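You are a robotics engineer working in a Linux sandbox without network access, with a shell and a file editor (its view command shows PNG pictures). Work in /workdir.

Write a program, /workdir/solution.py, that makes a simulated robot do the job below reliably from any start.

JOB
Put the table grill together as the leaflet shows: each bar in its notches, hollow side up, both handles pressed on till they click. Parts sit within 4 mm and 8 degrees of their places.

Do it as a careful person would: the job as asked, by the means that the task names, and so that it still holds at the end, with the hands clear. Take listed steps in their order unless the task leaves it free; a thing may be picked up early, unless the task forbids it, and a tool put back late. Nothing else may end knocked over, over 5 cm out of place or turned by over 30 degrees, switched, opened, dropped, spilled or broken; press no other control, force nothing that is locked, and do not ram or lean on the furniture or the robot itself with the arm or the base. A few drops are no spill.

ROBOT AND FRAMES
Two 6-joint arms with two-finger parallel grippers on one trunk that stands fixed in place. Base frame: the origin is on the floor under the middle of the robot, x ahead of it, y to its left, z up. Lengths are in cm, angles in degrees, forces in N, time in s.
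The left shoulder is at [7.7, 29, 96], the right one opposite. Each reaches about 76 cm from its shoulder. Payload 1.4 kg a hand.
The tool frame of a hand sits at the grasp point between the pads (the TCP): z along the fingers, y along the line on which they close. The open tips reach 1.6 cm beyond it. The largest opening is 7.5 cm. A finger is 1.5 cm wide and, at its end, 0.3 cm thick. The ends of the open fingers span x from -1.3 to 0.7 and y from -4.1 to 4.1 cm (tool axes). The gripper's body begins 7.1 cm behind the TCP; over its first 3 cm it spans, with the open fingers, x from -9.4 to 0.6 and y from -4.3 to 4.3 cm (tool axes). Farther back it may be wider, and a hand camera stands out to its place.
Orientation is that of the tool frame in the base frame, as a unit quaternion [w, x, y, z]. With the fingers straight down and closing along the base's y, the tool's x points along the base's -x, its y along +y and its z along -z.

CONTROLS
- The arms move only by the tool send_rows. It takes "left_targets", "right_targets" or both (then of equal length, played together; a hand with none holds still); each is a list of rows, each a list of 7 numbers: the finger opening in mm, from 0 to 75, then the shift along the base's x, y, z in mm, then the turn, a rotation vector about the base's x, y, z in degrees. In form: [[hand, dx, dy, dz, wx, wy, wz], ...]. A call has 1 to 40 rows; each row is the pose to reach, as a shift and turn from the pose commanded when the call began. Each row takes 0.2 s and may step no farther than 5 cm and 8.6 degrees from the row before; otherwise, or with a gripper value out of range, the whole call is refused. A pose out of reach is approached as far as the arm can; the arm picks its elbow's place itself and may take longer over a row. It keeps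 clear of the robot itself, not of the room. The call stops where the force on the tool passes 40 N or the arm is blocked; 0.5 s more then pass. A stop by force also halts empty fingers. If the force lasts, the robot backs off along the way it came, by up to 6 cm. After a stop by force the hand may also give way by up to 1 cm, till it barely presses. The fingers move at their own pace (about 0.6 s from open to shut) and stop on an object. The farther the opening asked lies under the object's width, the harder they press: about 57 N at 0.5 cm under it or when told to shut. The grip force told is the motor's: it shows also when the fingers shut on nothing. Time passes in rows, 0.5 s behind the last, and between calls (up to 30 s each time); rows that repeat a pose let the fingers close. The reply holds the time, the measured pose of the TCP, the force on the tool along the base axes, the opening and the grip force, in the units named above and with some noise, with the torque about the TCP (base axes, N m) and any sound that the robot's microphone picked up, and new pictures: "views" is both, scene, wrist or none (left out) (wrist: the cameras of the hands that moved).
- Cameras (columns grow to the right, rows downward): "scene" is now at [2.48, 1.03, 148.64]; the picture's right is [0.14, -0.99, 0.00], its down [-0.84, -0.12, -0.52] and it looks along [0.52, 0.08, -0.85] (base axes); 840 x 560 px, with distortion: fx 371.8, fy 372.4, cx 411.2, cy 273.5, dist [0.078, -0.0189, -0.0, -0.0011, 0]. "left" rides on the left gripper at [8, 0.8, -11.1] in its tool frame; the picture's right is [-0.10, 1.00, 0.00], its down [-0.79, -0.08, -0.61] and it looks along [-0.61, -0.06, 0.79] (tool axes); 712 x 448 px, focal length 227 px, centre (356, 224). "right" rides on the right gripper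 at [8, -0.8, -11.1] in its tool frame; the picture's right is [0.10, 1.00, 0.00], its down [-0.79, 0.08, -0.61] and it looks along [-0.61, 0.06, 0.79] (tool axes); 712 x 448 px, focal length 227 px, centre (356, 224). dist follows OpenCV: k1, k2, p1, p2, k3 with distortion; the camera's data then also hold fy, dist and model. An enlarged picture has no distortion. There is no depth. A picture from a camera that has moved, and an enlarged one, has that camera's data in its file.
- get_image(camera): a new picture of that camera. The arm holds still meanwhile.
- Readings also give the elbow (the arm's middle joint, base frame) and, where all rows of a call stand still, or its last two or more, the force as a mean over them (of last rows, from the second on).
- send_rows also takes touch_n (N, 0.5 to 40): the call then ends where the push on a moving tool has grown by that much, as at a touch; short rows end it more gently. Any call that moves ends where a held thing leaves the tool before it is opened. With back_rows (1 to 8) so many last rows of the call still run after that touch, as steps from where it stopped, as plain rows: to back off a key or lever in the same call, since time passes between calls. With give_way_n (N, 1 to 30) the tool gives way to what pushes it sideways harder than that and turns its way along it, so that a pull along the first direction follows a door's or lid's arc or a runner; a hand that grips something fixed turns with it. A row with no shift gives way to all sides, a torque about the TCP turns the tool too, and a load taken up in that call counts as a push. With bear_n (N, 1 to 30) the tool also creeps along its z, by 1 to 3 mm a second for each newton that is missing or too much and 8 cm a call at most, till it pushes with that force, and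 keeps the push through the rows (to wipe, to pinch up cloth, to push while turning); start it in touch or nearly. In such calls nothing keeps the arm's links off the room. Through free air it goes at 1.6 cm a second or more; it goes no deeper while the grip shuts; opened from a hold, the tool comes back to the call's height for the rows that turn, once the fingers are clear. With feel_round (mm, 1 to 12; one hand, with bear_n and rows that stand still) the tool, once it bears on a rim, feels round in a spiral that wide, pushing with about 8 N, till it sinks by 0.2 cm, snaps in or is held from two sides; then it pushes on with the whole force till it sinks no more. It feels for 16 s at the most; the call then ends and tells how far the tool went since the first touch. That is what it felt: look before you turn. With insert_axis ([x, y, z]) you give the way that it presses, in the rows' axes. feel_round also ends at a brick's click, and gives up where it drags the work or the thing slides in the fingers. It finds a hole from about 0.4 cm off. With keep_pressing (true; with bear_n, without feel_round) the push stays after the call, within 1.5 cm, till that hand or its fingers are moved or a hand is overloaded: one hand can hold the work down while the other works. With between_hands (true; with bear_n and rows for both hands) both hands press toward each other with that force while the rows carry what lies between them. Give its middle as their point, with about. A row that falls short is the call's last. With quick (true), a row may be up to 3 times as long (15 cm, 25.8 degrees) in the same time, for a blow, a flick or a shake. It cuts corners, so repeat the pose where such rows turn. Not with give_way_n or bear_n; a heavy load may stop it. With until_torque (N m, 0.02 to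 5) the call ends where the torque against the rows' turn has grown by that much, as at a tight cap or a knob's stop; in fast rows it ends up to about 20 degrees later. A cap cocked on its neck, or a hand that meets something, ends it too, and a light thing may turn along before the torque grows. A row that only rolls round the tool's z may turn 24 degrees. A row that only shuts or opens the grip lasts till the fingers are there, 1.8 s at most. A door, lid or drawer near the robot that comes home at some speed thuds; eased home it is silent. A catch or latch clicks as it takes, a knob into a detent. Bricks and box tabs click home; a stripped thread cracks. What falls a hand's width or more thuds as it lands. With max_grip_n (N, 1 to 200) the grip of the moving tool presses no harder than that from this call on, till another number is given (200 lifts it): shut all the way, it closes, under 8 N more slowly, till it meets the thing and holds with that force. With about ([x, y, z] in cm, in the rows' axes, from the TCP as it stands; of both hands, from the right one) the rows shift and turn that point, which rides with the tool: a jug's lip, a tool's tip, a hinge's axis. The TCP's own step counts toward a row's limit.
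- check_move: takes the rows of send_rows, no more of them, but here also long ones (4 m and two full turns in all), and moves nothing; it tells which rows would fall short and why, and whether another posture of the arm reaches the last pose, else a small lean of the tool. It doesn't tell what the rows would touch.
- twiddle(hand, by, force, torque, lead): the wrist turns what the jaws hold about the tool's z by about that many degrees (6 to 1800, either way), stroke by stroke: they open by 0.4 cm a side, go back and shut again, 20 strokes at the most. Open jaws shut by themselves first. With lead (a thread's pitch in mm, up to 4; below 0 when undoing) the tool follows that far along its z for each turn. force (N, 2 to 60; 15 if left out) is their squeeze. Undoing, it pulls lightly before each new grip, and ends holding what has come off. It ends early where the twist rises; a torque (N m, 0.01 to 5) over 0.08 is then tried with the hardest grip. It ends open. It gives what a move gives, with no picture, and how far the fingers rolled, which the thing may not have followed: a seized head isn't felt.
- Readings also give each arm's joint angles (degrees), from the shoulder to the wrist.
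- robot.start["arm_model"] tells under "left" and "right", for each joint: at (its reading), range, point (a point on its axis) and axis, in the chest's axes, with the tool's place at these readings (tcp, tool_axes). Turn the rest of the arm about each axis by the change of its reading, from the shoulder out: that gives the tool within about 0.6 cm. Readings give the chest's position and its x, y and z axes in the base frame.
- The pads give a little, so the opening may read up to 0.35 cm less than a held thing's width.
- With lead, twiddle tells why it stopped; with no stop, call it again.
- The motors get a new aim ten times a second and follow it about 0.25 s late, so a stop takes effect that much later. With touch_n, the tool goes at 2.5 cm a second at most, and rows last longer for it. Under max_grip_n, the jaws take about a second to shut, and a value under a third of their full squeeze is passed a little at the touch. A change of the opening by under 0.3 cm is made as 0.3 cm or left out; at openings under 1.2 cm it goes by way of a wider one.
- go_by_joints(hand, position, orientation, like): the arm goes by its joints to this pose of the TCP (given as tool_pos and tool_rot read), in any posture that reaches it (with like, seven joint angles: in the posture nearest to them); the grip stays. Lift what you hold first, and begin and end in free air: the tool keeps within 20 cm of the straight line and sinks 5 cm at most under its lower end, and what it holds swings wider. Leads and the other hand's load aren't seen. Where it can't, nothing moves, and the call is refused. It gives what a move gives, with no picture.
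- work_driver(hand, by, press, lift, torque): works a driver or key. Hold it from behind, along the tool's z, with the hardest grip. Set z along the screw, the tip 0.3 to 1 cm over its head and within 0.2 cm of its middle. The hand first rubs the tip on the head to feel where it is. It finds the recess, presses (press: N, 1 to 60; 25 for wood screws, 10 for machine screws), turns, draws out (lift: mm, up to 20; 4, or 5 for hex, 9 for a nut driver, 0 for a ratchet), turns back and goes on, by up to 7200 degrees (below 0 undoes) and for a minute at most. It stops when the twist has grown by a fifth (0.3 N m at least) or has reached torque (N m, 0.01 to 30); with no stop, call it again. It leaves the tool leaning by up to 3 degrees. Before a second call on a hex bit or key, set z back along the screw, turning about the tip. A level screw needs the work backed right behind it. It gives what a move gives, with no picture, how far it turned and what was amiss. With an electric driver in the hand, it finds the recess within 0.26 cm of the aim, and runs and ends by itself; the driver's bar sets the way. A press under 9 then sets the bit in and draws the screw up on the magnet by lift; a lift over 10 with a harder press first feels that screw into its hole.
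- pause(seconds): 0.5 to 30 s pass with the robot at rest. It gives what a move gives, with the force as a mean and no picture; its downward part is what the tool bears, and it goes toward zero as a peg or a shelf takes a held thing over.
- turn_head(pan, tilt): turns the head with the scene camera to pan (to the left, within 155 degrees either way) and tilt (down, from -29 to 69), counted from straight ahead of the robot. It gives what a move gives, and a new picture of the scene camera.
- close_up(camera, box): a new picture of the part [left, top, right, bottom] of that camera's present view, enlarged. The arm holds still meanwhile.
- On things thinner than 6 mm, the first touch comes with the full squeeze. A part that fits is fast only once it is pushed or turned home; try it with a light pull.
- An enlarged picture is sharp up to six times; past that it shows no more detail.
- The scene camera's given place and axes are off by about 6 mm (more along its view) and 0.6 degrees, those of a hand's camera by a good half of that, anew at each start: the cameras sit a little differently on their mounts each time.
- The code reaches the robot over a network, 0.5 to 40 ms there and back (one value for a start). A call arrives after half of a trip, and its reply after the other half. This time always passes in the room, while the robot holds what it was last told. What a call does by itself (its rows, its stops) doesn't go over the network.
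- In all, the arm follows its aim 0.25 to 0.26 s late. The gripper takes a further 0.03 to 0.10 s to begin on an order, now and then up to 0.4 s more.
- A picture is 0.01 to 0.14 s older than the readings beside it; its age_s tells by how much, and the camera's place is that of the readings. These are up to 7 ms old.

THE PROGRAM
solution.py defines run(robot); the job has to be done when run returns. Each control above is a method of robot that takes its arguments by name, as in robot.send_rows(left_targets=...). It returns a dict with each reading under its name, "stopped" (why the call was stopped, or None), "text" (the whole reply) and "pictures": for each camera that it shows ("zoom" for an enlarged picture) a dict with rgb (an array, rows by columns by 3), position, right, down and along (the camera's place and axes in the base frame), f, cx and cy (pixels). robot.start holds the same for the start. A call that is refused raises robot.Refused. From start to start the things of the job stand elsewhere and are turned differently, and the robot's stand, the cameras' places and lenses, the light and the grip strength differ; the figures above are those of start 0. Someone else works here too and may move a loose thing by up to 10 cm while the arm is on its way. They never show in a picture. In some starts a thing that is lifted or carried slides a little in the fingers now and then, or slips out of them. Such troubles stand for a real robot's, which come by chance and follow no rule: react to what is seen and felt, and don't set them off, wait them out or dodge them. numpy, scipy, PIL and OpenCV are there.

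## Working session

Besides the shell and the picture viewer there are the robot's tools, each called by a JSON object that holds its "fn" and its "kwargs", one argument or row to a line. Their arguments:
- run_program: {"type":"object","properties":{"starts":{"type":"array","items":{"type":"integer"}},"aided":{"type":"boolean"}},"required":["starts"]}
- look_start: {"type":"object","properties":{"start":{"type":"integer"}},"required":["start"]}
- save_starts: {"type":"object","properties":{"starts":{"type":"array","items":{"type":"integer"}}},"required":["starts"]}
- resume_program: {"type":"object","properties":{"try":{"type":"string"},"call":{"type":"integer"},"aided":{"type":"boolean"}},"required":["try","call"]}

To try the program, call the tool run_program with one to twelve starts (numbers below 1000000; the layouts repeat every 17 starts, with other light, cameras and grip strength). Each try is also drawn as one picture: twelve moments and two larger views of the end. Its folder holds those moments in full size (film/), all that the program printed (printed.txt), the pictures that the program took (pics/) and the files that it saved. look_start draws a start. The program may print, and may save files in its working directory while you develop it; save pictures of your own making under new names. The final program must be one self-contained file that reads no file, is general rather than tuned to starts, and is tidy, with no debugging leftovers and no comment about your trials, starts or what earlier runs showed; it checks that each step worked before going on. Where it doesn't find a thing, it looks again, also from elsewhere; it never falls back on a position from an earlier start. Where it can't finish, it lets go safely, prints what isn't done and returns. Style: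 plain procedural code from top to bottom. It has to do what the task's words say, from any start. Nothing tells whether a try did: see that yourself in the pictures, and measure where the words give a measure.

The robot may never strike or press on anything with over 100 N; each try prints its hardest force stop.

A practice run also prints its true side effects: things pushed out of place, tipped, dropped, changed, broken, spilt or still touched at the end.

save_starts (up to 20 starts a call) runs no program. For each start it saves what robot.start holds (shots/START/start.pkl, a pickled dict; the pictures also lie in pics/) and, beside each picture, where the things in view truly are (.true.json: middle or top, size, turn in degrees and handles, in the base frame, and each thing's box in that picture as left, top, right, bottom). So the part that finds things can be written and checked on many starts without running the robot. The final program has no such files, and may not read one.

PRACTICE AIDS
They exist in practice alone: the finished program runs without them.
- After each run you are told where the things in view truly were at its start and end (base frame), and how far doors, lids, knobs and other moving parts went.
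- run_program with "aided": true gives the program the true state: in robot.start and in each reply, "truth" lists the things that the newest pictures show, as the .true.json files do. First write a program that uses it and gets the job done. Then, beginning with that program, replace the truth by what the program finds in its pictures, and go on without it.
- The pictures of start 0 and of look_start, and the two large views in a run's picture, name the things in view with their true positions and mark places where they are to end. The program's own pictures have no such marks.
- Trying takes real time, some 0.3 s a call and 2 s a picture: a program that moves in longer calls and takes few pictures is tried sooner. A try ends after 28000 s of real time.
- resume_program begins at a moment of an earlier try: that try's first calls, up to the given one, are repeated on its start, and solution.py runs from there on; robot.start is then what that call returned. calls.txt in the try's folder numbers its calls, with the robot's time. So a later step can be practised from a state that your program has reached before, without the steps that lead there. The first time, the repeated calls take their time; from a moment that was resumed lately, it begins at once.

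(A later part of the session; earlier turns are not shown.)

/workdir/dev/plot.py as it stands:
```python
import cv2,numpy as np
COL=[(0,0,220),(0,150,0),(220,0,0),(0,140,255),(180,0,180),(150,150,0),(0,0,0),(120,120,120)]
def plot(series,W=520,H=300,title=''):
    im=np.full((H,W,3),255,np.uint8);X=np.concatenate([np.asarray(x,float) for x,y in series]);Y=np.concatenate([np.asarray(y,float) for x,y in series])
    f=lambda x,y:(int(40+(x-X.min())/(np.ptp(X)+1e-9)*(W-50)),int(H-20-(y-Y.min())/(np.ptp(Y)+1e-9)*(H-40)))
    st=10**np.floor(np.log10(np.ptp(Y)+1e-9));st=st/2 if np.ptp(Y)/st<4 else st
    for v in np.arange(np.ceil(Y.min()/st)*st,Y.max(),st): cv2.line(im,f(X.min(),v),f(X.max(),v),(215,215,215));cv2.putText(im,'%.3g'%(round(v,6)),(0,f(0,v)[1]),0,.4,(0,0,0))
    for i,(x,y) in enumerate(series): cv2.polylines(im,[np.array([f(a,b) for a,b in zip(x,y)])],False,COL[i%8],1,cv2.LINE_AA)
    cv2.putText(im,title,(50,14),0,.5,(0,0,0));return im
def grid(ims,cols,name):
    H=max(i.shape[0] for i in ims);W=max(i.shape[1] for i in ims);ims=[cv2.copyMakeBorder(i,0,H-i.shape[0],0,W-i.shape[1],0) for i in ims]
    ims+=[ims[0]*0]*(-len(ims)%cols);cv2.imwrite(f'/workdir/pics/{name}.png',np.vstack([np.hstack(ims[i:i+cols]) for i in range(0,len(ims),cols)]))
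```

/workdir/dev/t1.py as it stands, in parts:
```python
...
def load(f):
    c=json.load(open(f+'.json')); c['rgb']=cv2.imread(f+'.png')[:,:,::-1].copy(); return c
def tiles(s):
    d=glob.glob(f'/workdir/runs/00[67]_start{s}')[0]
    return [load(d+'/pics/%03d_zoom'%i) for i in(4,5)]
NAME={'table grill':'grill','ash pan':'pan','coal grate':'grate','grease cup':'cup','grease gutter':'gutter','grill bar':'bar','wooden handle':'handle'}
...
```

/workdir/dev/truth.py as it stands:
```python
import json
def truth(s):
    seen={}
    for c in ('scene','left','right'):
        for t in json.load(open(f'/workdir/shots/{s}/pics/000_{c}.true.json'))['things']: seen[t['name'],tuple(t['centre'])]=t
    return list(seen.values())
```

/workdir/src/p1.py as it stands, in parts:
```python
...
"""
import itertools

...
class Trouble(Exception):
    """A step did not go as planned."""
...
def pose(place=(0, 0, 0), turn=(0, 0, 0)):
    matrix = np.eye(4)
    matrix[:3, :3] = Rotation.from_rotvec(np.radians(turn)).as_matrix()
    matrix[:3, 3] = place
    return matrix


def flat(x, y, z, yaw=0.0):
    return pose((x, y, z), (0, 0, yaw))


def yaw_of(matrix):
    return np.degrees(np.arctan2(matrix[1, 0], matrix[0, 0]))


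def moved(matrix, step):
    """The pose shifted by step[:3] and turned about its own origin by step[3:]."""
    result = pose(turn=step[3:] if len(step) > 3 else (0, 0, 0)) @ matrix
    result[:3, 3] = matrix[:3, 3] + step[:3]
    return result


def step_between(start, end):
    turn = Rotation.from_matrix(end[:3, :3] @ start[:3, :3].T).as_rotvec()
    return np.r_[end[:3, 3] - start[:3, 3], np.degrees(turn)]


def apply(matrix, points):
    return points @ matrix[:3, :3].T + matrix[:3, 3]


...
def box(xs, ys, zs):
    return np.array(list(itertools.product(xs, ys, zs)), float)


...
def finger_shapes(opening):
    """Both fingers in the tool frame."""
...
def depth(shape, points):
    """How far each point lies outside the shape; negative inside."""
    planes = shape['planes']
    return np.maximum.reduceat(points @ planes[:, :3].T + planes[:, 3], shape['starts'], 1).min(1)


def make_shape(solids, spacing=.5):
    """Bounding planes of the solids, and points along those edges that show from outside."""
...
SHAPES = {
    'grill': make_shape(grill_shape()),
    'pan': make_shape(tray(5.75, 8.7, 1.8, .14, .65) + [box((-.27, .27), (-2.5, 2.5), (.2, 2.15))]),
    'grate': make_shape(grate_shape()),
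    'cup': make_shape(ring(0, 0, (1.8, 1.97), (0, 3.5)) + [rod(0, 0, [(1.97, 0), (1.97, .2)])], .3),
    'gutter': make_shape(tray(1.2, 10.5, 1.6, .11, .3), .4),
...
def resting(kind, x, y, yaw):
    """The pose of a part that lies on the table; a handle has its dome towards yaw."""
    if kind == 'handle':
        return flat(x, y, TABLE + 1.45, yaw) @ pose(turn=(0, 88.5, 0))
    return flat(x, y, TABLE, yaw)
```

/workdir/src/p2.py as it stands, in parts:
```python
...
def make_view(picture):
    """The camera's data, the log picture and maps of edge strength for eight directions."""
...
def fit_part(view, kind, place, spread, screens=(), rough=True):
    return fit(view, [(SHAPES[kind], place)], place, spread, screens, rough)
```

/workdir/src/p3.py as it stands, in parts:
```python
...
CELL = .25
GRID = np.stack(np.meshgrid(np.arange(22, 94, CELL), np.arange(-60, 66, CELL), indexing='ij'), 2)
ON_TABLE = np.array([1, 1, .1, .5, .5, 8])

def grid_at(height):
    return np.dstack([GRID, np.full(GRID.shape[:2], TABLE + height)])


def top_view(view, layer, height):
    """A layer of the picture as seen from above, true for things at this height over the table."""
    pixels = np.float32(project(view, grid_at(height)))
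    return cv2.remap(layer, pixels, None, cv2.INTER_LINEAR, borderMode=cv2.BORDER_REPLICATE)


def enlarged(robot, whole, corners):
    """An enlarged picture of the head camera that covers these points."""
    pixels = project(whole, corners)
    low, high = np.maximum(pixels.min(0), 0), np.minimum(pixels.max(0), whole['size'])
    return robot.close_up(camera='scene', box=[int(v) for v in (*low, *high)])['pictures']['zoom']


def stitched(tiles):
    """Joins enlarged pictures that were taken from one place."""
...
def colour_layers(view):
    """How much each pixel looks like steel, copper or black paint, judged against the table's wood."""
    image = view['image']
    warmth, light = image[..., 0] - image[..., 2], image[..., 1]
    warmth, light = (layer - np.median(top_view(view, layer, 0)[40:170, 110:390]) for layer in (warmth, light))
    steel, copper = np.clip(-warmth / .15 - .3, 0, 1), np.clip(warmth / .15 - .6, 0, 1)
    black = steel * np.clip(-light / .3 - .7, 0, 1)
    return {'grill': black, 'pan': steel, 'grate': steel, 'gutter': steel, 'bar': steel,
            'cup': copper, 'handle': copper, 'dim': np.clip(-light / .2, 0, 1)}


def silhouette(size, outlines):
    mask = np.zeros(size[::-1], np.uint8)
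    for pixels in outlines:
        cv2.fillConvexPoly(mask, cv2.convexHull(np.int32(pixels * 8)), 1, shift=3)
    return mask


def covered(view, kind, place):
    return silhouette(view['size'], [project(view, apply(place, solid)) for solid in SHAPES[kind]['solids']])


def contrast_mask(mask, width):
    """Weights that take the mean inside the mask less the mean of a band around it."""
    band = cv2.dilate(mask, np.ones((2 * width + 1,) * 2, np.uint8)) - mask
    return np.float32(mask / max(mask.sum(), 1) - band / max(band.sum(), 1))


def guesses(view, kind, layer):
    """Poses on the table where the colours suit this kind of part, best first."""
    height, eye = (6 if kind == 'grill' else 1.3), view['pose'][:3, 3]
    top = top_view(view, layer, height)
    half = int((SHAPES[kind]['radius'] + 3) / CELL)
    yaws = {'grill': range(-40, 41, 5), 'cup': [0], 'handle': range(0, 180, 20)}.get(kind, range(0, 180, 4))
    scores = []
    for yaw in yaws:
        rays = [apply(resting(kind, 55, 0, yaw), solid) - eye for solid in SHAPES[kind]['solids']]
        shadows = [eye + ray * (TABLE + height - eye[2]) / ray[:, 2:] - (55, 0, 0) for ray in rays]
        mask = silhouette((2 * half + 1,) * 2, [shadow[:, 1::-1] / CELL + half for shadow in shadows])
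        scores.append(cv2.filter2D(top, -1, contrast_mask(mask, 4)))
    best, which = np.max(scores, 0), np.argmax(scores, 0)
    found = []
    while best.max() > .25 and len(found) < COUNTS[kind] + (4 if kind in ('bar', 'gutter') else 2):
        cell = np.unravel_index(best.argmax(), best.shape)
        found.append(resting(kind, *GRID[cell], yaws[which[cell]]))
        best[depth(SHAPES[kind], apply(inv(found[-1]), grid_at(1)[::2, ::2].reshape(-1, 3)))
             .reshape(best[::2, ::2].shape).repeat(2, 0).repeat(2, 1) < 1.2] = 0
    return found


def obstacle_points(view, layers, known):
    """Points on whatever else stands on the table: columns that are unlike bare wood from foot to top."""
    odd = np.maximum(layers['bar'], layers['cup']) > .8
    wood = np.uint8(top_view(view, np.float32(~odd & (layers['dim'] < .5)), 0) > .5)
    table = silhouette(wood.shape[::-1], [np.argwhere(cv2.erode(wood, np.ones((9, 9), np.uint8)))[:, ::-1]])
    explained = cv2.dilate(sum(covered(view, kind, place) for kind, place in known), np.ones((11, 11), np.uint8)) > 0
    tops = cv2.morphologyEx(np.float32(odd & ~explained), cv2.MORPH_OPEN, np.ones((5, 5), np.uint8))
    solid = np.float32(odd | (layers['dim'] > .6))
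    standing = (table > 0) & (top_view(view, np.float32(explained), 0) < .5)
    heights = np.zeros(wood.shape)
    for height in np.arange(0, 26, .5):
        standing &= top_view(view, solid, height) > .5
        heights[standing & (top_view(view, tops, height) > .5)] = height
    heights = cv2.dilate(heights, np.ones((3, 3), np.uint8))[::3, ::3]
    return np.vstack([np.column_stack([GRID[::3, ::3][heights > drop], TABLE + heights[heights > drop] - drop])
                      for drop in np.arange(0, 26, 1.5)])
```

View /workdir/pics/o1.png

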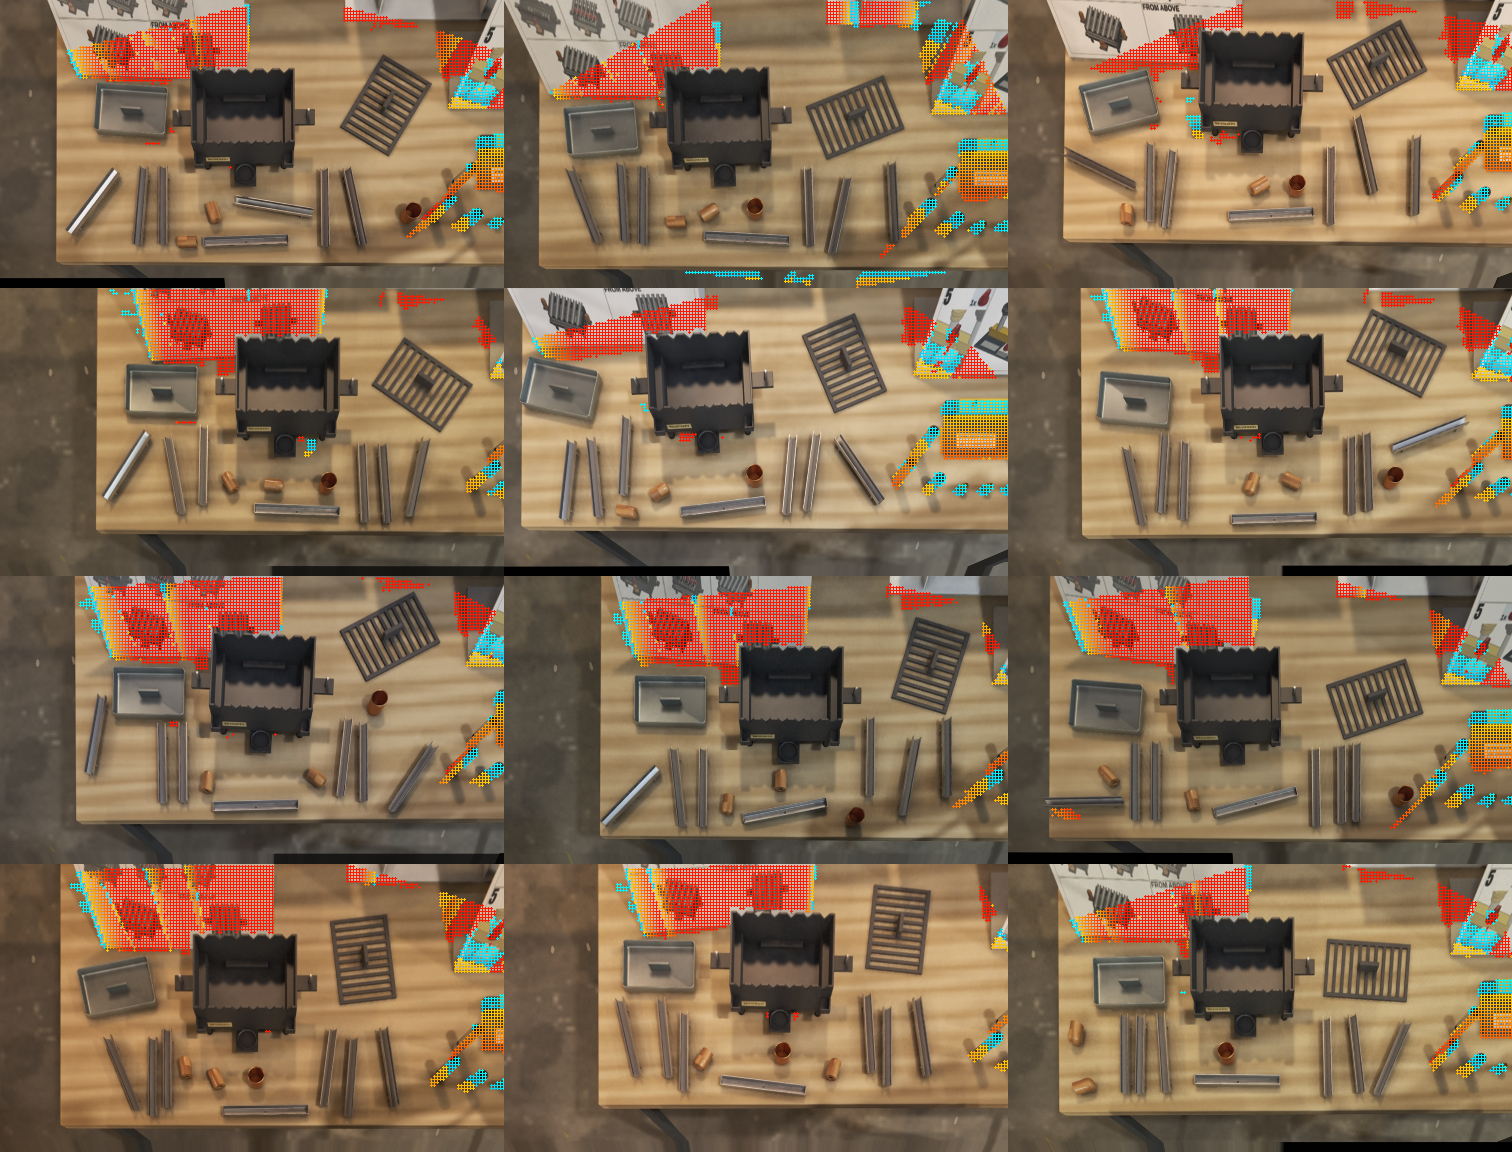

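```bash
cd /workdir/src && python3 - <<'E'
s=open('p3.py').read()
s=s[:s.index("def obstacle_points")]
s=s.replace('''    return {'grill': black, 'pan': steel, 'grate': steel, 'gutter': steel, 'bar': steel,
            'cup': copper, 'handle': copper, 'dim': np.clip(-light / .2, 0, 1)}
''','''    odd = np.maximum(steel, copper) > .8
    wood = cv2.erode(np.uint8(top_view(view, np.float32(~odd), 0) > .5), np.ones((7, 7), np.uint8))
    labels, stats = cv2.connectedComponentsWithStats(wood)[1:3]
    large = (wood > 0) & (stats[labels, cv2.CC_STAT_AREA] > stats[1:, cv2.CC_STAT_AREA].max() / 10)
    return {'grill': black, 'pan': steel, 'grate': steel, 'gutter': steel, 'bar': steel,
            'cup': copper, 'handle': copper, 'odd': odd, 'dim': light < -.12,
            'table': silhouette(wood.shape[::-1], [np.argwhere(large)[:, ::-1]])}
''')
s=s.replace("def guesses(view, kind, layer):","def guesses(view, kind, layers):").replace("top = top_view(view, layer, height)\n    half","top = top_view(view, layers[kind], height)\n    half")
s=s.replace("best, which = np.max(scores, 0), np.argmax(scores, 0)","best, which = np.max(scores, 0) * layers['table'], np.argmax(scores, 0)")
s=s.replace('''        best[depth(SHAPES[kind], apply(inv(found[-1]), grid_at(1)[::2, ::2].reshape(-1, 3)))
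             .reshape(best[::2, ::2].shape).repeat(2, 0).repeat(2, 1) < 1.2] = 0
''','''        outline = (apply(found[-1], np.vstack(SHAPES[kind]['solids']))[:, :2] - GRID[0, 0]) / CELL
        best[cv2.dilate(silhouette(best.shape[::-1], [outline[:, ::-1]]), np.ones((7, 7), np.uint8)) > 0] = 0
''')
s+='''def obstacle_points(view, layers, things):
    """Points on whatever else stands on the table: columns that are unlike bare wood from foot to top."""
    known = sum(covered(view, thing['kind'], thing['pose']) for thing in things)
    unknown = cv2.dilate(known, np.ones((7, 7), np.uint8)) == 0
    tops = cv2.morphologyEx(np.float32(layers['odd'] & unknown), cv2.MORPH_OPEN, np.ones((7, 7), np.uint8))
    sides = np.float32((layers['odd'] | layers['dim']) & unknown)
    standing, heights = layers['table'] > 0, np.zeros(GRID.shape[:2])
    for height in np.arange(0, 8.1, .5):
        standing &= top_view(view, sides, height) > .5
        heights[standing & (top_view(view, tops, height) > .5)] = height
    heights, cells = cv2.dilate(heights, np.ones((3, 3), np.uint8))[::3, ::3], GRID[::3, ::3]
    return np.vstack([np.column_stack([cells[heights > drop], TABLE + heights[heights > drop] - drop])
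                      for drop in np.arange(0, 8, 1.5)])


def head_view(robot, world, pan):
    """One large picture of the table, with the camera's pose trued up on the grill, and its colours."""
    world['head'] = make_view(robot.turn_head(pan=pan, tilt=55)['pictures']['scene'])
    view = make_view(stitched([enlarged(robot, world['head'], box((24, 95), ys, (TABLE,)))
                               for ys in ((0, 66), (-60, 8))]))
    layers = colour_layers(view)
    fits = [fit_part(view, 'grill', guess, (1, 1, 1.2, .8, .8, 3)) for guess in guesses(view, 'grill', layers)]
    seen, score = max(fits, key=lambda item: item[1], default=(None, 0))
    if score < .5:
        raise Trouble('the grill is not to be seen')
    grill = resting('grill', *seen[:2, 3], yaw_of(seen))
    view['pose'] = grill @ inv(seen) @ view['pose']
    return view, colour_layers(view), grill


def overlap(kind, place, other):
    """Whether a part at this place would share its room with another thing."""
    points = apply(inv(other['pose']) @ place, SHAPES[kind]['points'])
    corners = np.vstack(SHAPES[other['kind']]['solids'])
    return ((points > corners.min(0) - .2) & (points < corners.max(0) + .2)).all(1).mean() > .3


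def find_on_table(view, layers, things):
    """Adds the parts that are still missing from things, as far as they lie on the table."""
    screens = [(SHAPES[thing['kind']], thing['pose']) for thing in things]
    candidates = []
    for kind in missing(things):
        for guess in guesses(view, kind, layers):
            turns = (0, 180) if kind == 'handle' else (0,)
            place, score = max((fit_part(view, kind, moved(guess, (0, 0, 0, 0, 0, turn)), ON_TABLE, screens)
                                for turn in turns), key=lambda item: item[1])
            colour = (contrast_mask(covered(view, kind, place), 6) * layers[kind]).sum()
            if score > .52 and score + colour > 1.13:
                candidates.append((score + colour, kind, place))
    for _, kind, place in sorted(candidates, key=lambda item: -item[0]):
        if kind in missing(things) and not any(overlap(kind, place, other) for other in things[1:]):
            things.append({'kind': kind, 'pose': place, 'slot': None})


def missing(things):
    return [kind for kind, count in COUNTS.items() if sum(thing['kind'] == kind for thing in things) < count]


'''
s=s.replace("ON_TABLE = np.array([1, 1, .1, .5, .5, 8])","ON_TABLE = (.6, .6, .06, .3, .3, 5)")
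open('p3.py','w').write(s)
E
cat > ../dev/t2.py <<'E'
exec(open('/workdir/dev/t1.py').read().split("if __name__")[0])
class Fake:
    def __init__(s,n): s.t=tiles(n);s.i=0;s.n=n
    def turn_head(s,**k): return {'pictures':{'scene':load(glob.glob(f'/workdir/runs/00[67]_start{s.n}')[0]+'/pics/003_scene')}}
    def close_up(s,**k): s.i+=1;return {'pictures':{'zoom':s.t[(s.i-1)%2]}}
ims=[];ALL={}
for s in map(int,sys.argv[1:]):
    t0=time.time();v,L,G=head_view(Fake(s),{},0);T=truth(s);th=[dict(kind='grill',pose=G,slot=None)];find_on_table(v,L,th)
    tg=[t for t in T if t['name']=='table grill'][0];W=flat(*tg['centre'][:2],TABLE,tg['yaw']+90)@flat(2.45,0,0)@inv(G)
    err=[min(norm((W@t['pose'])[:2,3]-u['centre'][:2]) for u in T if NAME.get(u['name'])==t['kind']) for t in th[1:]]
    O=obstacle_points(v,L,th);ALL[s]=(th,O,L['table'])
    print(s,len(th),missing(th),round(max(err),2),len(O),round(time.time()-t0,1))
    im=np.clip(np.exp(top_view(v,v['image'],0))-20,0,255).astype(np.uint8)[:,:,::-1].copy();im[L['table']==0]//=2
    for x,y,z in O[np.argsort(O[:,2])]: cv2.circle(im,(int((y+60)/CELL),int((x-22)/CELL)),1,(255,int(255-(z-74)*10),0) if z<79 else (0,0,255),-1)
    ims.append(cv2.resize(im[::-1,::-1],None,fx=.75,fy=.75,interpolation=cv2.INTER_AREA))
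grid(ims,4,'o1');pickle.dump(ALL,open('/workdir/dev/worlds.pkl','wb'))
E
cd ../dev && python3 t2.py $(seq 0 16)
```

```text
0 13 [] 0.29 17055 3.4
1 13 [] 0.24 19506 3.4
2 13 [] 63.24 17690 3.5
3 13 [] 47.36 12258 3.7
4 13 [] 0.27 14995 3.7
5 13 [] 0.26 16892 3.9
6 13 [] 47.9 18765 3.8
7 13 [] 0.15 13958 3.8
8 13 [] 0.24 18891 3.9
9 13 [] 0.16 21101 3.7
10 13 [] 0.35 12217 4.1
11 13 [] 0.16 15857 3.9
12 13 [] 0.26 17551 3.4
13 13 [] 39.52 16562 3.6
14 13 [] 0.33 16067 3.7
15 13 [] 0.17 23056 3.5
16 13 [] 0.22 20432 3.7
```

View /workdir/pics/o1.png

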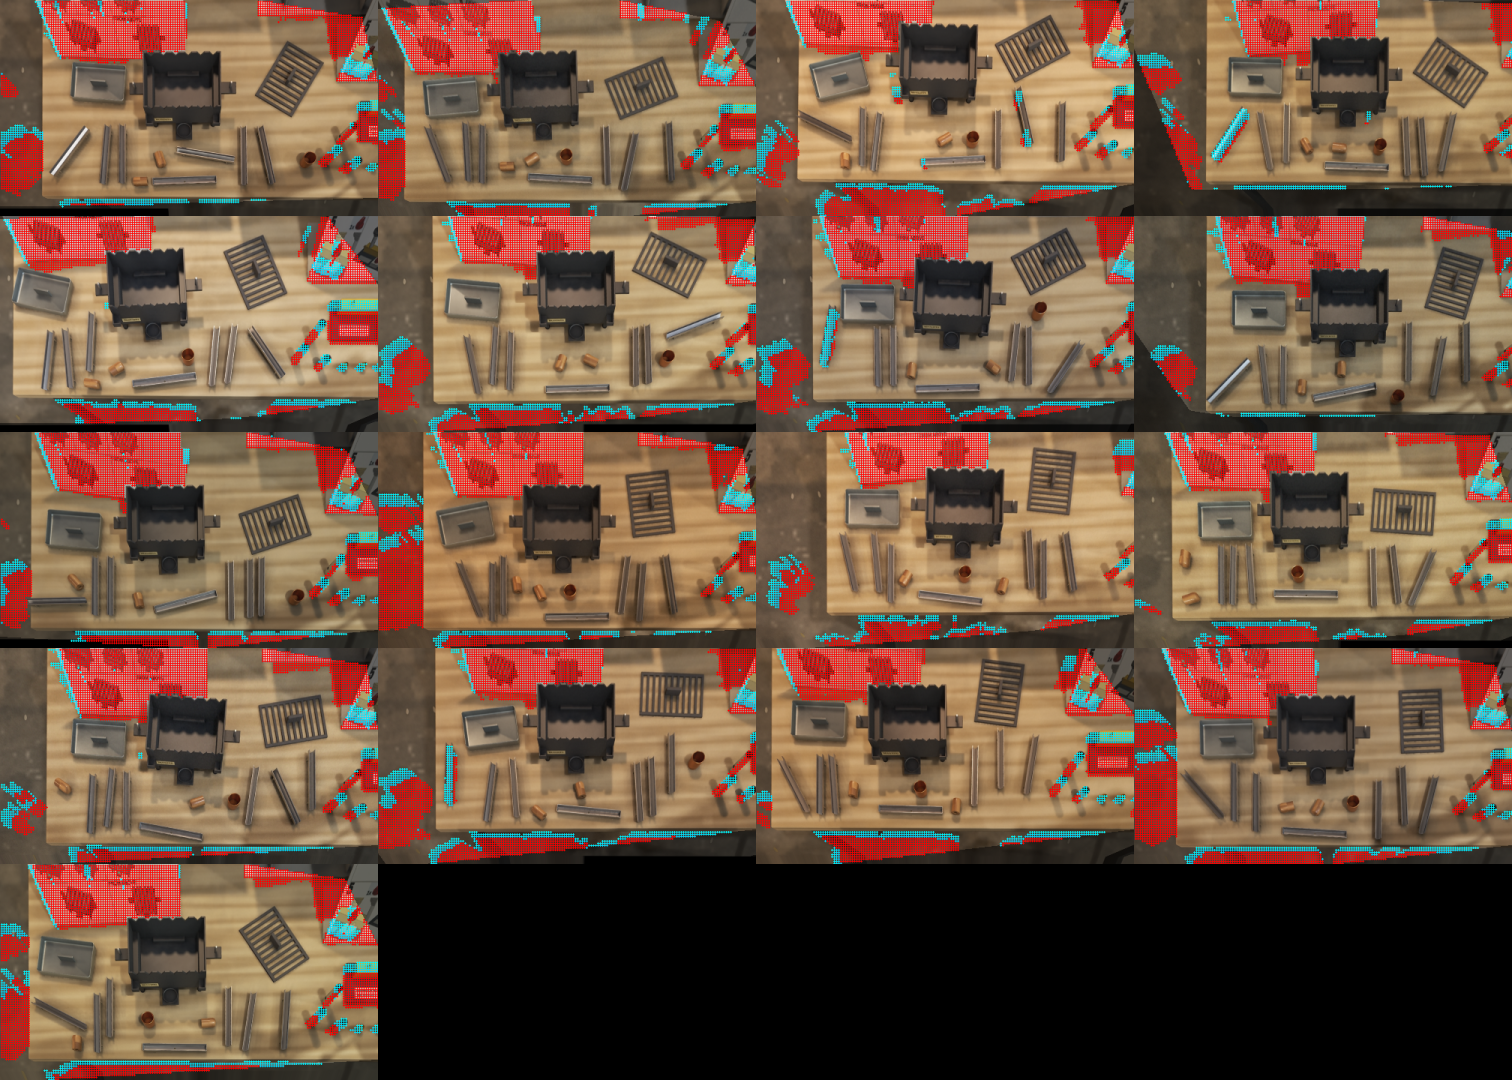

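```bash
cd /workdir/src && sed -i 's/np.float32(~odd), 0) > .5), np.ones((7, 7)/np.float32(~odd \& (light > -.3)), 0) > .5), np.ones((5, 5)/' p3.py && cd ../dev && sed -i 's/print(s,len(th),missing(th),round(max(err),2),/print(s,len(th),missing(th),round(max(err),2),[(t["kind"],t["pose"][:2,3].round(),round(yaw_of(t["pose"]))) for t,e in zip(th[1:],err) if e>1],/' t2.py && python3 t2.py 2 3 6 13 9 1 12 15
```

```text
2 13 [] 63.26 [('gutter', array([ 95., -31.]), -2), ('bar', array([ 94., -30.]), 88), ('bar', array([40., -1.]), 93)] 6694 3.6
3 13 [] 47.35 [('bar', array([ 93., -40.]), 89)] 8982 3.7
6 13 [] 48.07 [('bar', array([ 94., -35.]), 90)] 9386 3.6
13 13 [] 39.54 [('bar', array([ 94., -35.]), 91)] 8758 3.5
9 13 [] 0.16 [] 12298 3.4
1 13 [] 0.23 [] 10551 3.5
12 13 [] 0.26 [] 12198 3.3
15 13 [] 0.17 [] 9848 3.5
```

View /workdir/pics/o1.png

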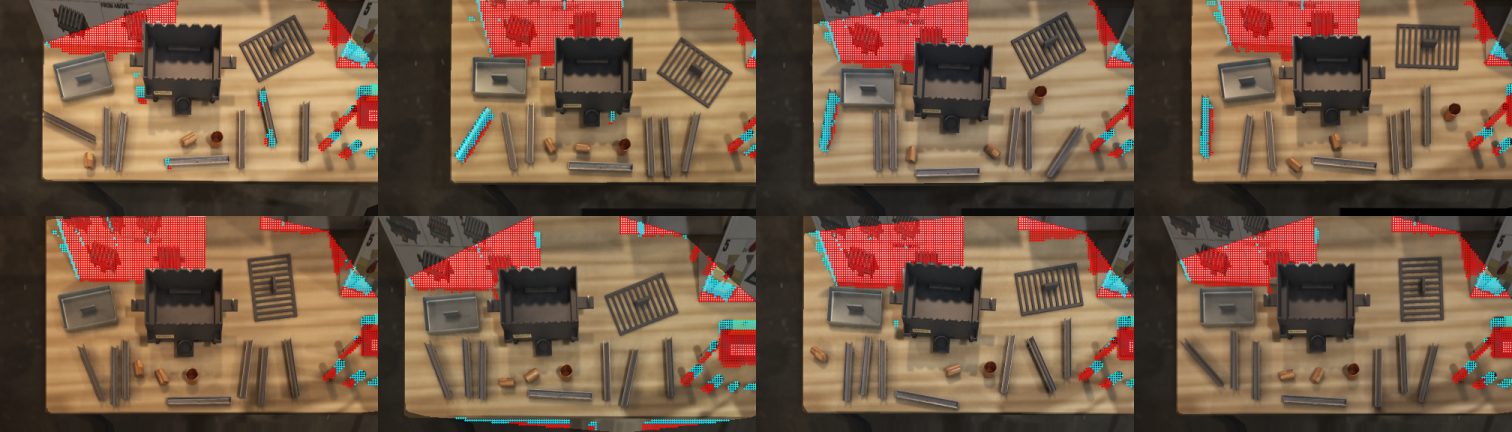

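```bash
cd /workdir/src && sed -i "s/np.max(scores, 0) \* layers\['table'\], /np.max(scores, 0) * layers['table'] * (GRID[..., 0] < 88), /" p3.py && cat > p4.py <<'E'
# ---------------------------------------------------------------- the arms

UPPER, FORE, WRIST, HAND, OFFSET, BEND = 26.4, 25.22, 7.38, 16.65, 4.4, 13.76
LOW = np.array([-148, -88, 2, -88, 2, -118.])
HIGH = np.array([173, 118, 175, 88, 178, 118.])
PARKED = np.array([-65, 10, 85, 70, 90, 0.])
FRICTION = np.array([.42, 1.55, 1.12, 1.05, .65, .6])  # how far each joint trails its command
SCATTER = np.array([.08, .13, .22, .2, .12, .12])  # how much that differs from move to move
TOLERANCE = np.array([.05, .05, .1, .6, .6, .6])
MISREADING = np.array([.7, 1.2, 1.2, 2, 2, 2.5, .8, .8, .6])  # likely error of each joint and of the arm's place


def tool(place, yaw, tilt, lean=0):
    """Fingers down and closing across the yaw, then tilted forward about their closing line."""
    return flat(*place, yaw) @ pose(turn=(lean, 0, 0)) @ pose(turn=(0, 180 - tilt, 0))


def forward(side, joints):
    pitch = joints[1] + joints[2] + joints[3]
    links = np.radians([joints[1], joints[1] + joints[2] - BEND, pitch])
    lengths = (UPPER, FORE, WRIST)
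    return (flat(6, 30 * side, 96, -side * joints[0])
            @ pose((2 + np.sin(links) @ lengths, 0, np.cos(links) @ lengths), (0, pitch, 0))
            @ pose(turn=(side * (90 - joints[4]), 0, 0)) @ pose(turn=(0, 0, -side * joints[5]))
            @ pose((OFFSET, 0, HAND)))


def inverse(side, poses):
    """Joint angles for an array of tool poses, and the reach that is to spare."""
    x, y, z, place = np.moveaxis(poses[..., :3, :], -1, 0)
    wrist = place - HAND * z - OFFSET * x - (6, 30 * side, 96)
    bearing = np.arctan2(wrist[..., 1], wrist[..., 0])
    ahead = np.stack([np.cos(bearing), np.sin(bearing), 0 * bearing], -1)
    pitch = np.arctan2((z * ahead).sum(-1), z[..., 2]) % (2 * np.pi)
    out = (wrist * ahead).sum(-1) - 2 - WRIST * np.sin(pitch)
    up = wrist[..., 2] - WRIST * np.cos(pitch)
    elbow = np.arccos(np.clip((out ** 2 + up ** 2 - UPPER ** 2 - FORE ** 2) / (2 * UPPER * FORE), -1, .985))
    shoulder = np.arctan2(out, up) - np.arctan2(FORE * np.sin(elbow), UPPER + FORE * np.cos(elbow))
    axis = np.cos(pitch)[..., None] * ahead - np.sin(pitch)[..., None] * (0, 0, 1)
    joints = [-side * bearing, shoulder, elbow, pitch - shoulder - elbow,
              side * np.arcsin(np.clip(np.cross(ahead, z)[..., 2], -1, 1)),
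              side * np.arctan2((axis * y).sum(-1), (axis * x).sum(-1))]
    return np.degrees(np.stack(joints, -1)) + (0, 0, BEND, -BEND, 90, 0), UPPER + FORE - np.hypot(out, up)


def true_pose(arm, joints=None):
    """Where the tool really is at these motor angles, as far as the hand camera has shown."""
    joints = arm['joints'] if joints is None else joints
    return moved(forward(arm['side'], joints + arm['error'][:6]), arm['error'][6:])


def joints_for(arm, poses):
    poses = np.array(poses)
    poses[..., :3, 3] -= arm['error'][6:]
    joints, spare = inverse(arm['side'], poses)
    return joints - arm['error'][:6], spare


def jacobian(arm, joints):
    here = true_pose(arm, joints)
    return np.column_stack([step_between(here, true_pose(arm, joints + .01 * unit)) / .01 for unit in np.eye(6)])


def new_arm(name, side):
    return {'name': name, 'side': side, 'error': np.zeros(9), 'doubt': np.diag(MISREADING ** 2),
            'sag': np.array([-.04, -.2, -.15, 0, 0, 0]), 'friction': FRICTION.copy(),
            'joints': PARKED, 'opening': 7.5, 'held': None}


def take_readings(arm, reply):
    name = arm['name']
    joints = np.delete(reply[name + '_joint angles'], 2)
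    miss = reply[name + '_tool_pos'] - forward(arm['side'], joints)[:3, 3]
    arm['joints'] = joints + np.linalg.pinv(jacobian(arm, joints)[:3], .05) @ miss
    arm['gap'] = reply[name + '_opening']


def send(robot, arm, commands, **options):
    """Sends joint commands as rows, split up where a step would be too long."""
    rows, previous = [forward(arm['side'], arm['command'])], arm['command']
    for command in commands:
        step = step_between(rows[-1], forward(arm['side'], command))
        count = int(max(norm(step[:3]) / 4.3, norm(step[3:]) / 7.5)) + 1
        rows += [forward(arm['side'], joints) for joints in np.linspace(previous, command, count + 1)[1:]]
        previous = command
    for first in range(0, len(rows) - 1, 20):
        targets = [[10. * arm['opening'], *(step_between(rows[first], row) * (10, 10, 10, 1, 1, 1)).tolist()]
                   for row in rows[first + 1:first + 21]]
        reply = robot.send_rows(views='none', **{arm['name'] + '_targets': targets}, **options)
        take_readings(arm, reply)
        if reply['stopped']:
            arm['command'] = arm['joints']
            raise Trouble('the %s arm stopped: %s' % (arm['name'], reply['stopped']))
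    arm['command'] = previous
    return reply


def drive(robot, arm, path, free=True):
    """Follows motor angles, leading each joint by its friction; free moves teach how far to lead."""
    path = np.clip([arm['joints'], *path], LOW, HIGH)
    commands, heading = [], np.zeros(6)
    for index, joints in enumerate(path):
        change = path[min(index + 2, len(path) - 1)] - joints
        heading = np.where(abs(change) > .01, np.sign(change), heading)
        commands.append(np.where(heading == 0, arm['command'], joints + arm['sag'] + heading * arm['friction']))
    send(robot, arm, commands)
    if free:
        short = np.clip(path[-1] - arm['joints'], -1.5, 1.5) * abs(heading)
        arm['sag'] += .5 * short
        arm['friction'] = np.clip(arm['friction'] + .2 * short * heading, .5 * FRICTION, 1.5 * FRICTION)


def eased(count):
    return (1 - np.cos(np.pi * np.arange(1, count + 1) / count)) / 2


def travel(robot, arm, *waypoints, pace=2.6):
    """Straight lines through the waypoints, at about pace cm a row."""
    ends = []
    for place in (true_pose(arm), *waypoints):
        yaw, lean, pitch = Rotation.from_matrix(place[:3, :3]).as_euler('ZXY', degrees=True)
        bearing = np.degrees(np.arctan2(place[1, 3] - 30 * arm['side'], place[0, 3] - 6))
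        ends.append(np.r_[place[:3, 3], bearing + (yaw - bearing + 180) % 360 - 180, 180 - pitch % 360, lean])
    poses = []
    for start, end in zip(ends, ends[1:]):
        count = int(max(norm((end - start)[:3]), norm((end - start)[3:]) / 2) / pace) + 2
        poses += [tool(row[:3], *row[3:]) for row in start + eased(count)[:, None] * (end - start)]
    drive(robot, arm, joints_for(arm, poses)[0])


def fine_step(arm, goal):
    """Motor angles for a nearby goal. Only joints that gain more than their scatter costs take part."""
    slopes = jacobian(arm, arm['joints']) / TOLERANCE[:, None]
    miss = step_between(true_pose(arm), goal) / TOLERANCE
    sizes, choices = norm(slopes, axis=0), []
    for used in map(np.array, itertools.product((0, 1), repeat=6)):
        gain = np.linalg.solve((slopes * used).T @ (slopes * used) + np.diag((.04 * sizes) ** 2), (slopes * used).T)
        cost = miss @ (miss - slopes @ gain @ miss) + (used * (SCATTER * sizes) ** 2).sum()
        choices.append((cost, gain))
    cost, gain = min(choices, key=lambda item: item[0])
    joints = arm['joints'] + gain @ miss
    joints += gain @ (step_between(true_pose(arm, joints), goal) / TOLERANCE)
    return joints, miss @ miss - cost


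def glide(robot, arm, goal, pace=1.0, free=True):
    """One short move."""
    count = int(norm(goal[:3, 3] - true_pose(arm)[:3, 3]) / pace) + 2
    drive(robot, arm, arm['joints'] + eased(count)[:, None] * (fine_step(arm, goal)[0] - arm['joints']), free)


def settle(robot, arm, goal, rounds=4):
    """Corrects until the readings put the tool at the goal."""
    for _ in range(rounds):
        if fine_step(arm, goal)[1] < 2:
            break
        glide(robot, arm, goal)


def set_fingers(robot, arm, opening):
    arm['opening'] = opening
    return send(robot, arm, [arm['command']] * 3)


def go_to_park(robot, arm):
    """Moves by joints to the parking place, which also fixes the commanded pose anew."""
    place = forward(arm['side'], PARKED)
    x, y, z, w = Rotation.from_matrix(place[:3, :3]).as_quat().tolist()
    take_readings(arm, robot.go_by_joints(hand=arm['name'], position=place[:3, 3].tolist(), orientation=[w, x, y, z]))
    arm['command'] = PARKED


@functools.lru_cache
def hand_shape(opening):
    """Fingers, body and camera in the tool frame, with a margin round all but the fingers."""
    camera = apply(pose((8.05, 0, -11.06), (0, -37.7, 0)), box((-1.7, 1.7), (-2.5, 2.5), (-3.5, -.2)))
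    return make_shape(finger_shapes(opening) + [box((-9.8, 1), (-4.7, 4.7), (-20, -6.7)), camera,
                                                box((0, 8), (-2, 2), (-15.5, -12.5))])


@functools.lru_cache
def finger_shape(opening):
    return make_shape(finger_shapes(opening), .25)


def hand_view(robot, arm):
    """A picture of the hand camera, and the parts of the hand that screen it."""
    reply = robot.get_image(camera=arm['name'])
    view, place = make_view(reply['pictures'][arm['name']]), true_pose(arm)
    view['pose'] = place @ arm['mount']
    return view, [(hand_shape(round(arm['gap'], 1)), place @ pose((-.4, 0, 0)))]


def locate(arm, view, screens, things):
    """Matches the known things to a hand picture, and so learns how the arm misreads its pose."""
    slopes = np.hstack([jacobian(arm, arm['joints']), np.eye(6)[:, :3]])
    doubt = arm['doubt'] + np.diag((.25 * MISREADING) ** 2)
    spread = np.sqrt(np.diag(slopes @ doubt @ slopes.T))
    camera = view['pose']
    frame, score = fit(view, [(SHAPES[thing['kind']], thing['pose']) for thing in things], camera, spread, screens)
    if score < .45:
        raise Trouble('the %s hand camera does not show what it should' % arm['name'])
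    view['pose'] = camera @ inv(frame) @ camera
    gain = doubt @ slopes.T @ inv(slopes @ doubt @ slopes.T + np.diag((.02 * TOLERANCE) ** 2))
    for _ in range(3):
        arm['error'] = arm['error'] + gain @ step_between(true_pose(arm), view['pose'] @ inv(arm['mount']))
    arm['doubt'] = doubt - gain @ slopes @ doubt
    return [(shape, view['pose'] @ inv(camera) @ place) for shape, place in screens]


E
sed -i 's/^import itertools/import functools\nimport itertools/' p1.py
cd ../dev && cat > t3.py <<'E'
exec(open('/workdir/dev/t1.py').read().split("if __name__")[0]);exec(open('/workdir/src/p4.py').read())
B={};exec(open('base0.py').read(),B)
for side,h in((1,'left'),(-1,'right')):
    q=np.array([20,30,70,20,110,40.]);p,R=B['fk'](h,q);T=forward(side,q);print(abs(T[:3,3]-p).max(),abs(T[:3,:3]-R).max(),inverse(side,T))
d=pickle.load(open('/workdir/shots/0/start.pkl','rb'));print(d.keys());print(d['left_tool_pos'],d['left_tool_rot'],d['left_opening'],d['pictures']['left']['position'],d['pictures']['left']['right'])
print(pose((8.05,0,-11.06),(0,-37.7,0)).round(2))
q0,out=pickle.load(open('../runs/008_start0/log.pkl','rb'));print(out[3][2].keys());print([o[2]['left_opening'] for o in out[:12]])
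E
python3 t3.py; python3 - <<'E'
import pickle
L=pickle.load(open('/workdir/runs/005_start0/log.pkl','rb'))
for e in L:
    if 'cam' in e: print(e['r'].keys(),e['r']['text'][:300]);break
E
```

```text
1.4210854715202004e-14 4.440892098500626e-16 (array([ 20.,  30.,  70.,  20., 110.,  40.]), np.float64(6.089704122516075))
1.4210854715202004e-14 4.440892098500626e-16 (array([ 20.,  30.,  70.,  20., 110.,  40.]), np.float64(6.089704122516075))
dict_keys(['stopped', 'text', 't', 'left_tool_pos', 'left_tool_rot', 'left_ft_force', 'left_ft_torque', 'left_opening', 'left_grasp_force', 'left_joint angles', 'left_elbow', 'right_tool_pos', 'right_tool_rot', 'right_ft_force', 'right_ft_torque', 'right_opening', 'right_grasp_force', 'right_joint angles', 'right_elbow', 'chest position', 'chest axes', 'head pan, tilt', 'pictures', 'arm_model'])
[30.41, 13.58, 100.26] [0.001, 0.005, 1.0, -0.003] 7.5 [ 22.32  14.52 111.29] [ 0.1081  0.9941 -0.0053]
[[  0.79  -0.    -0.61   8.05]
 [  0.     1.    -0.     0.  ]
 [  0.61   0.     0.79 -11.06]
 [  0.     0.     0.     1.  ]]
dict_keys(['stopped', 'text', 't', 'left_tool_pos', 'left_tool_rot', 'left_ft_force', 'left_ft_torque', 'left_opening', 'left_grasp_force', 'left_joint angles', 'left_elbow', 'right_tool_pos', 'right_tool_rot', 'right_ft_force', 'right_ft_torque', 'right_opening', 'right_grasp_force', 'right_joint angles', 'right_elbow', "left joints allow a turn about the tool's z of", "right joints allow a turn about the tool's z of", 'chest position', 'chest axes', 'head pan, tilt'])
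[4.0, 4.0, 4.0, 4.0, 4.0, 4.0, 4.0, 4.0, 4.0, 4.0, 4.0, 4.0]
dict_keys(['stopped', 'text', '3.27 times; it has an f, cx and cy of its own', 'pictures']) 3.27 times; it has an f, cx and cy of its own
```

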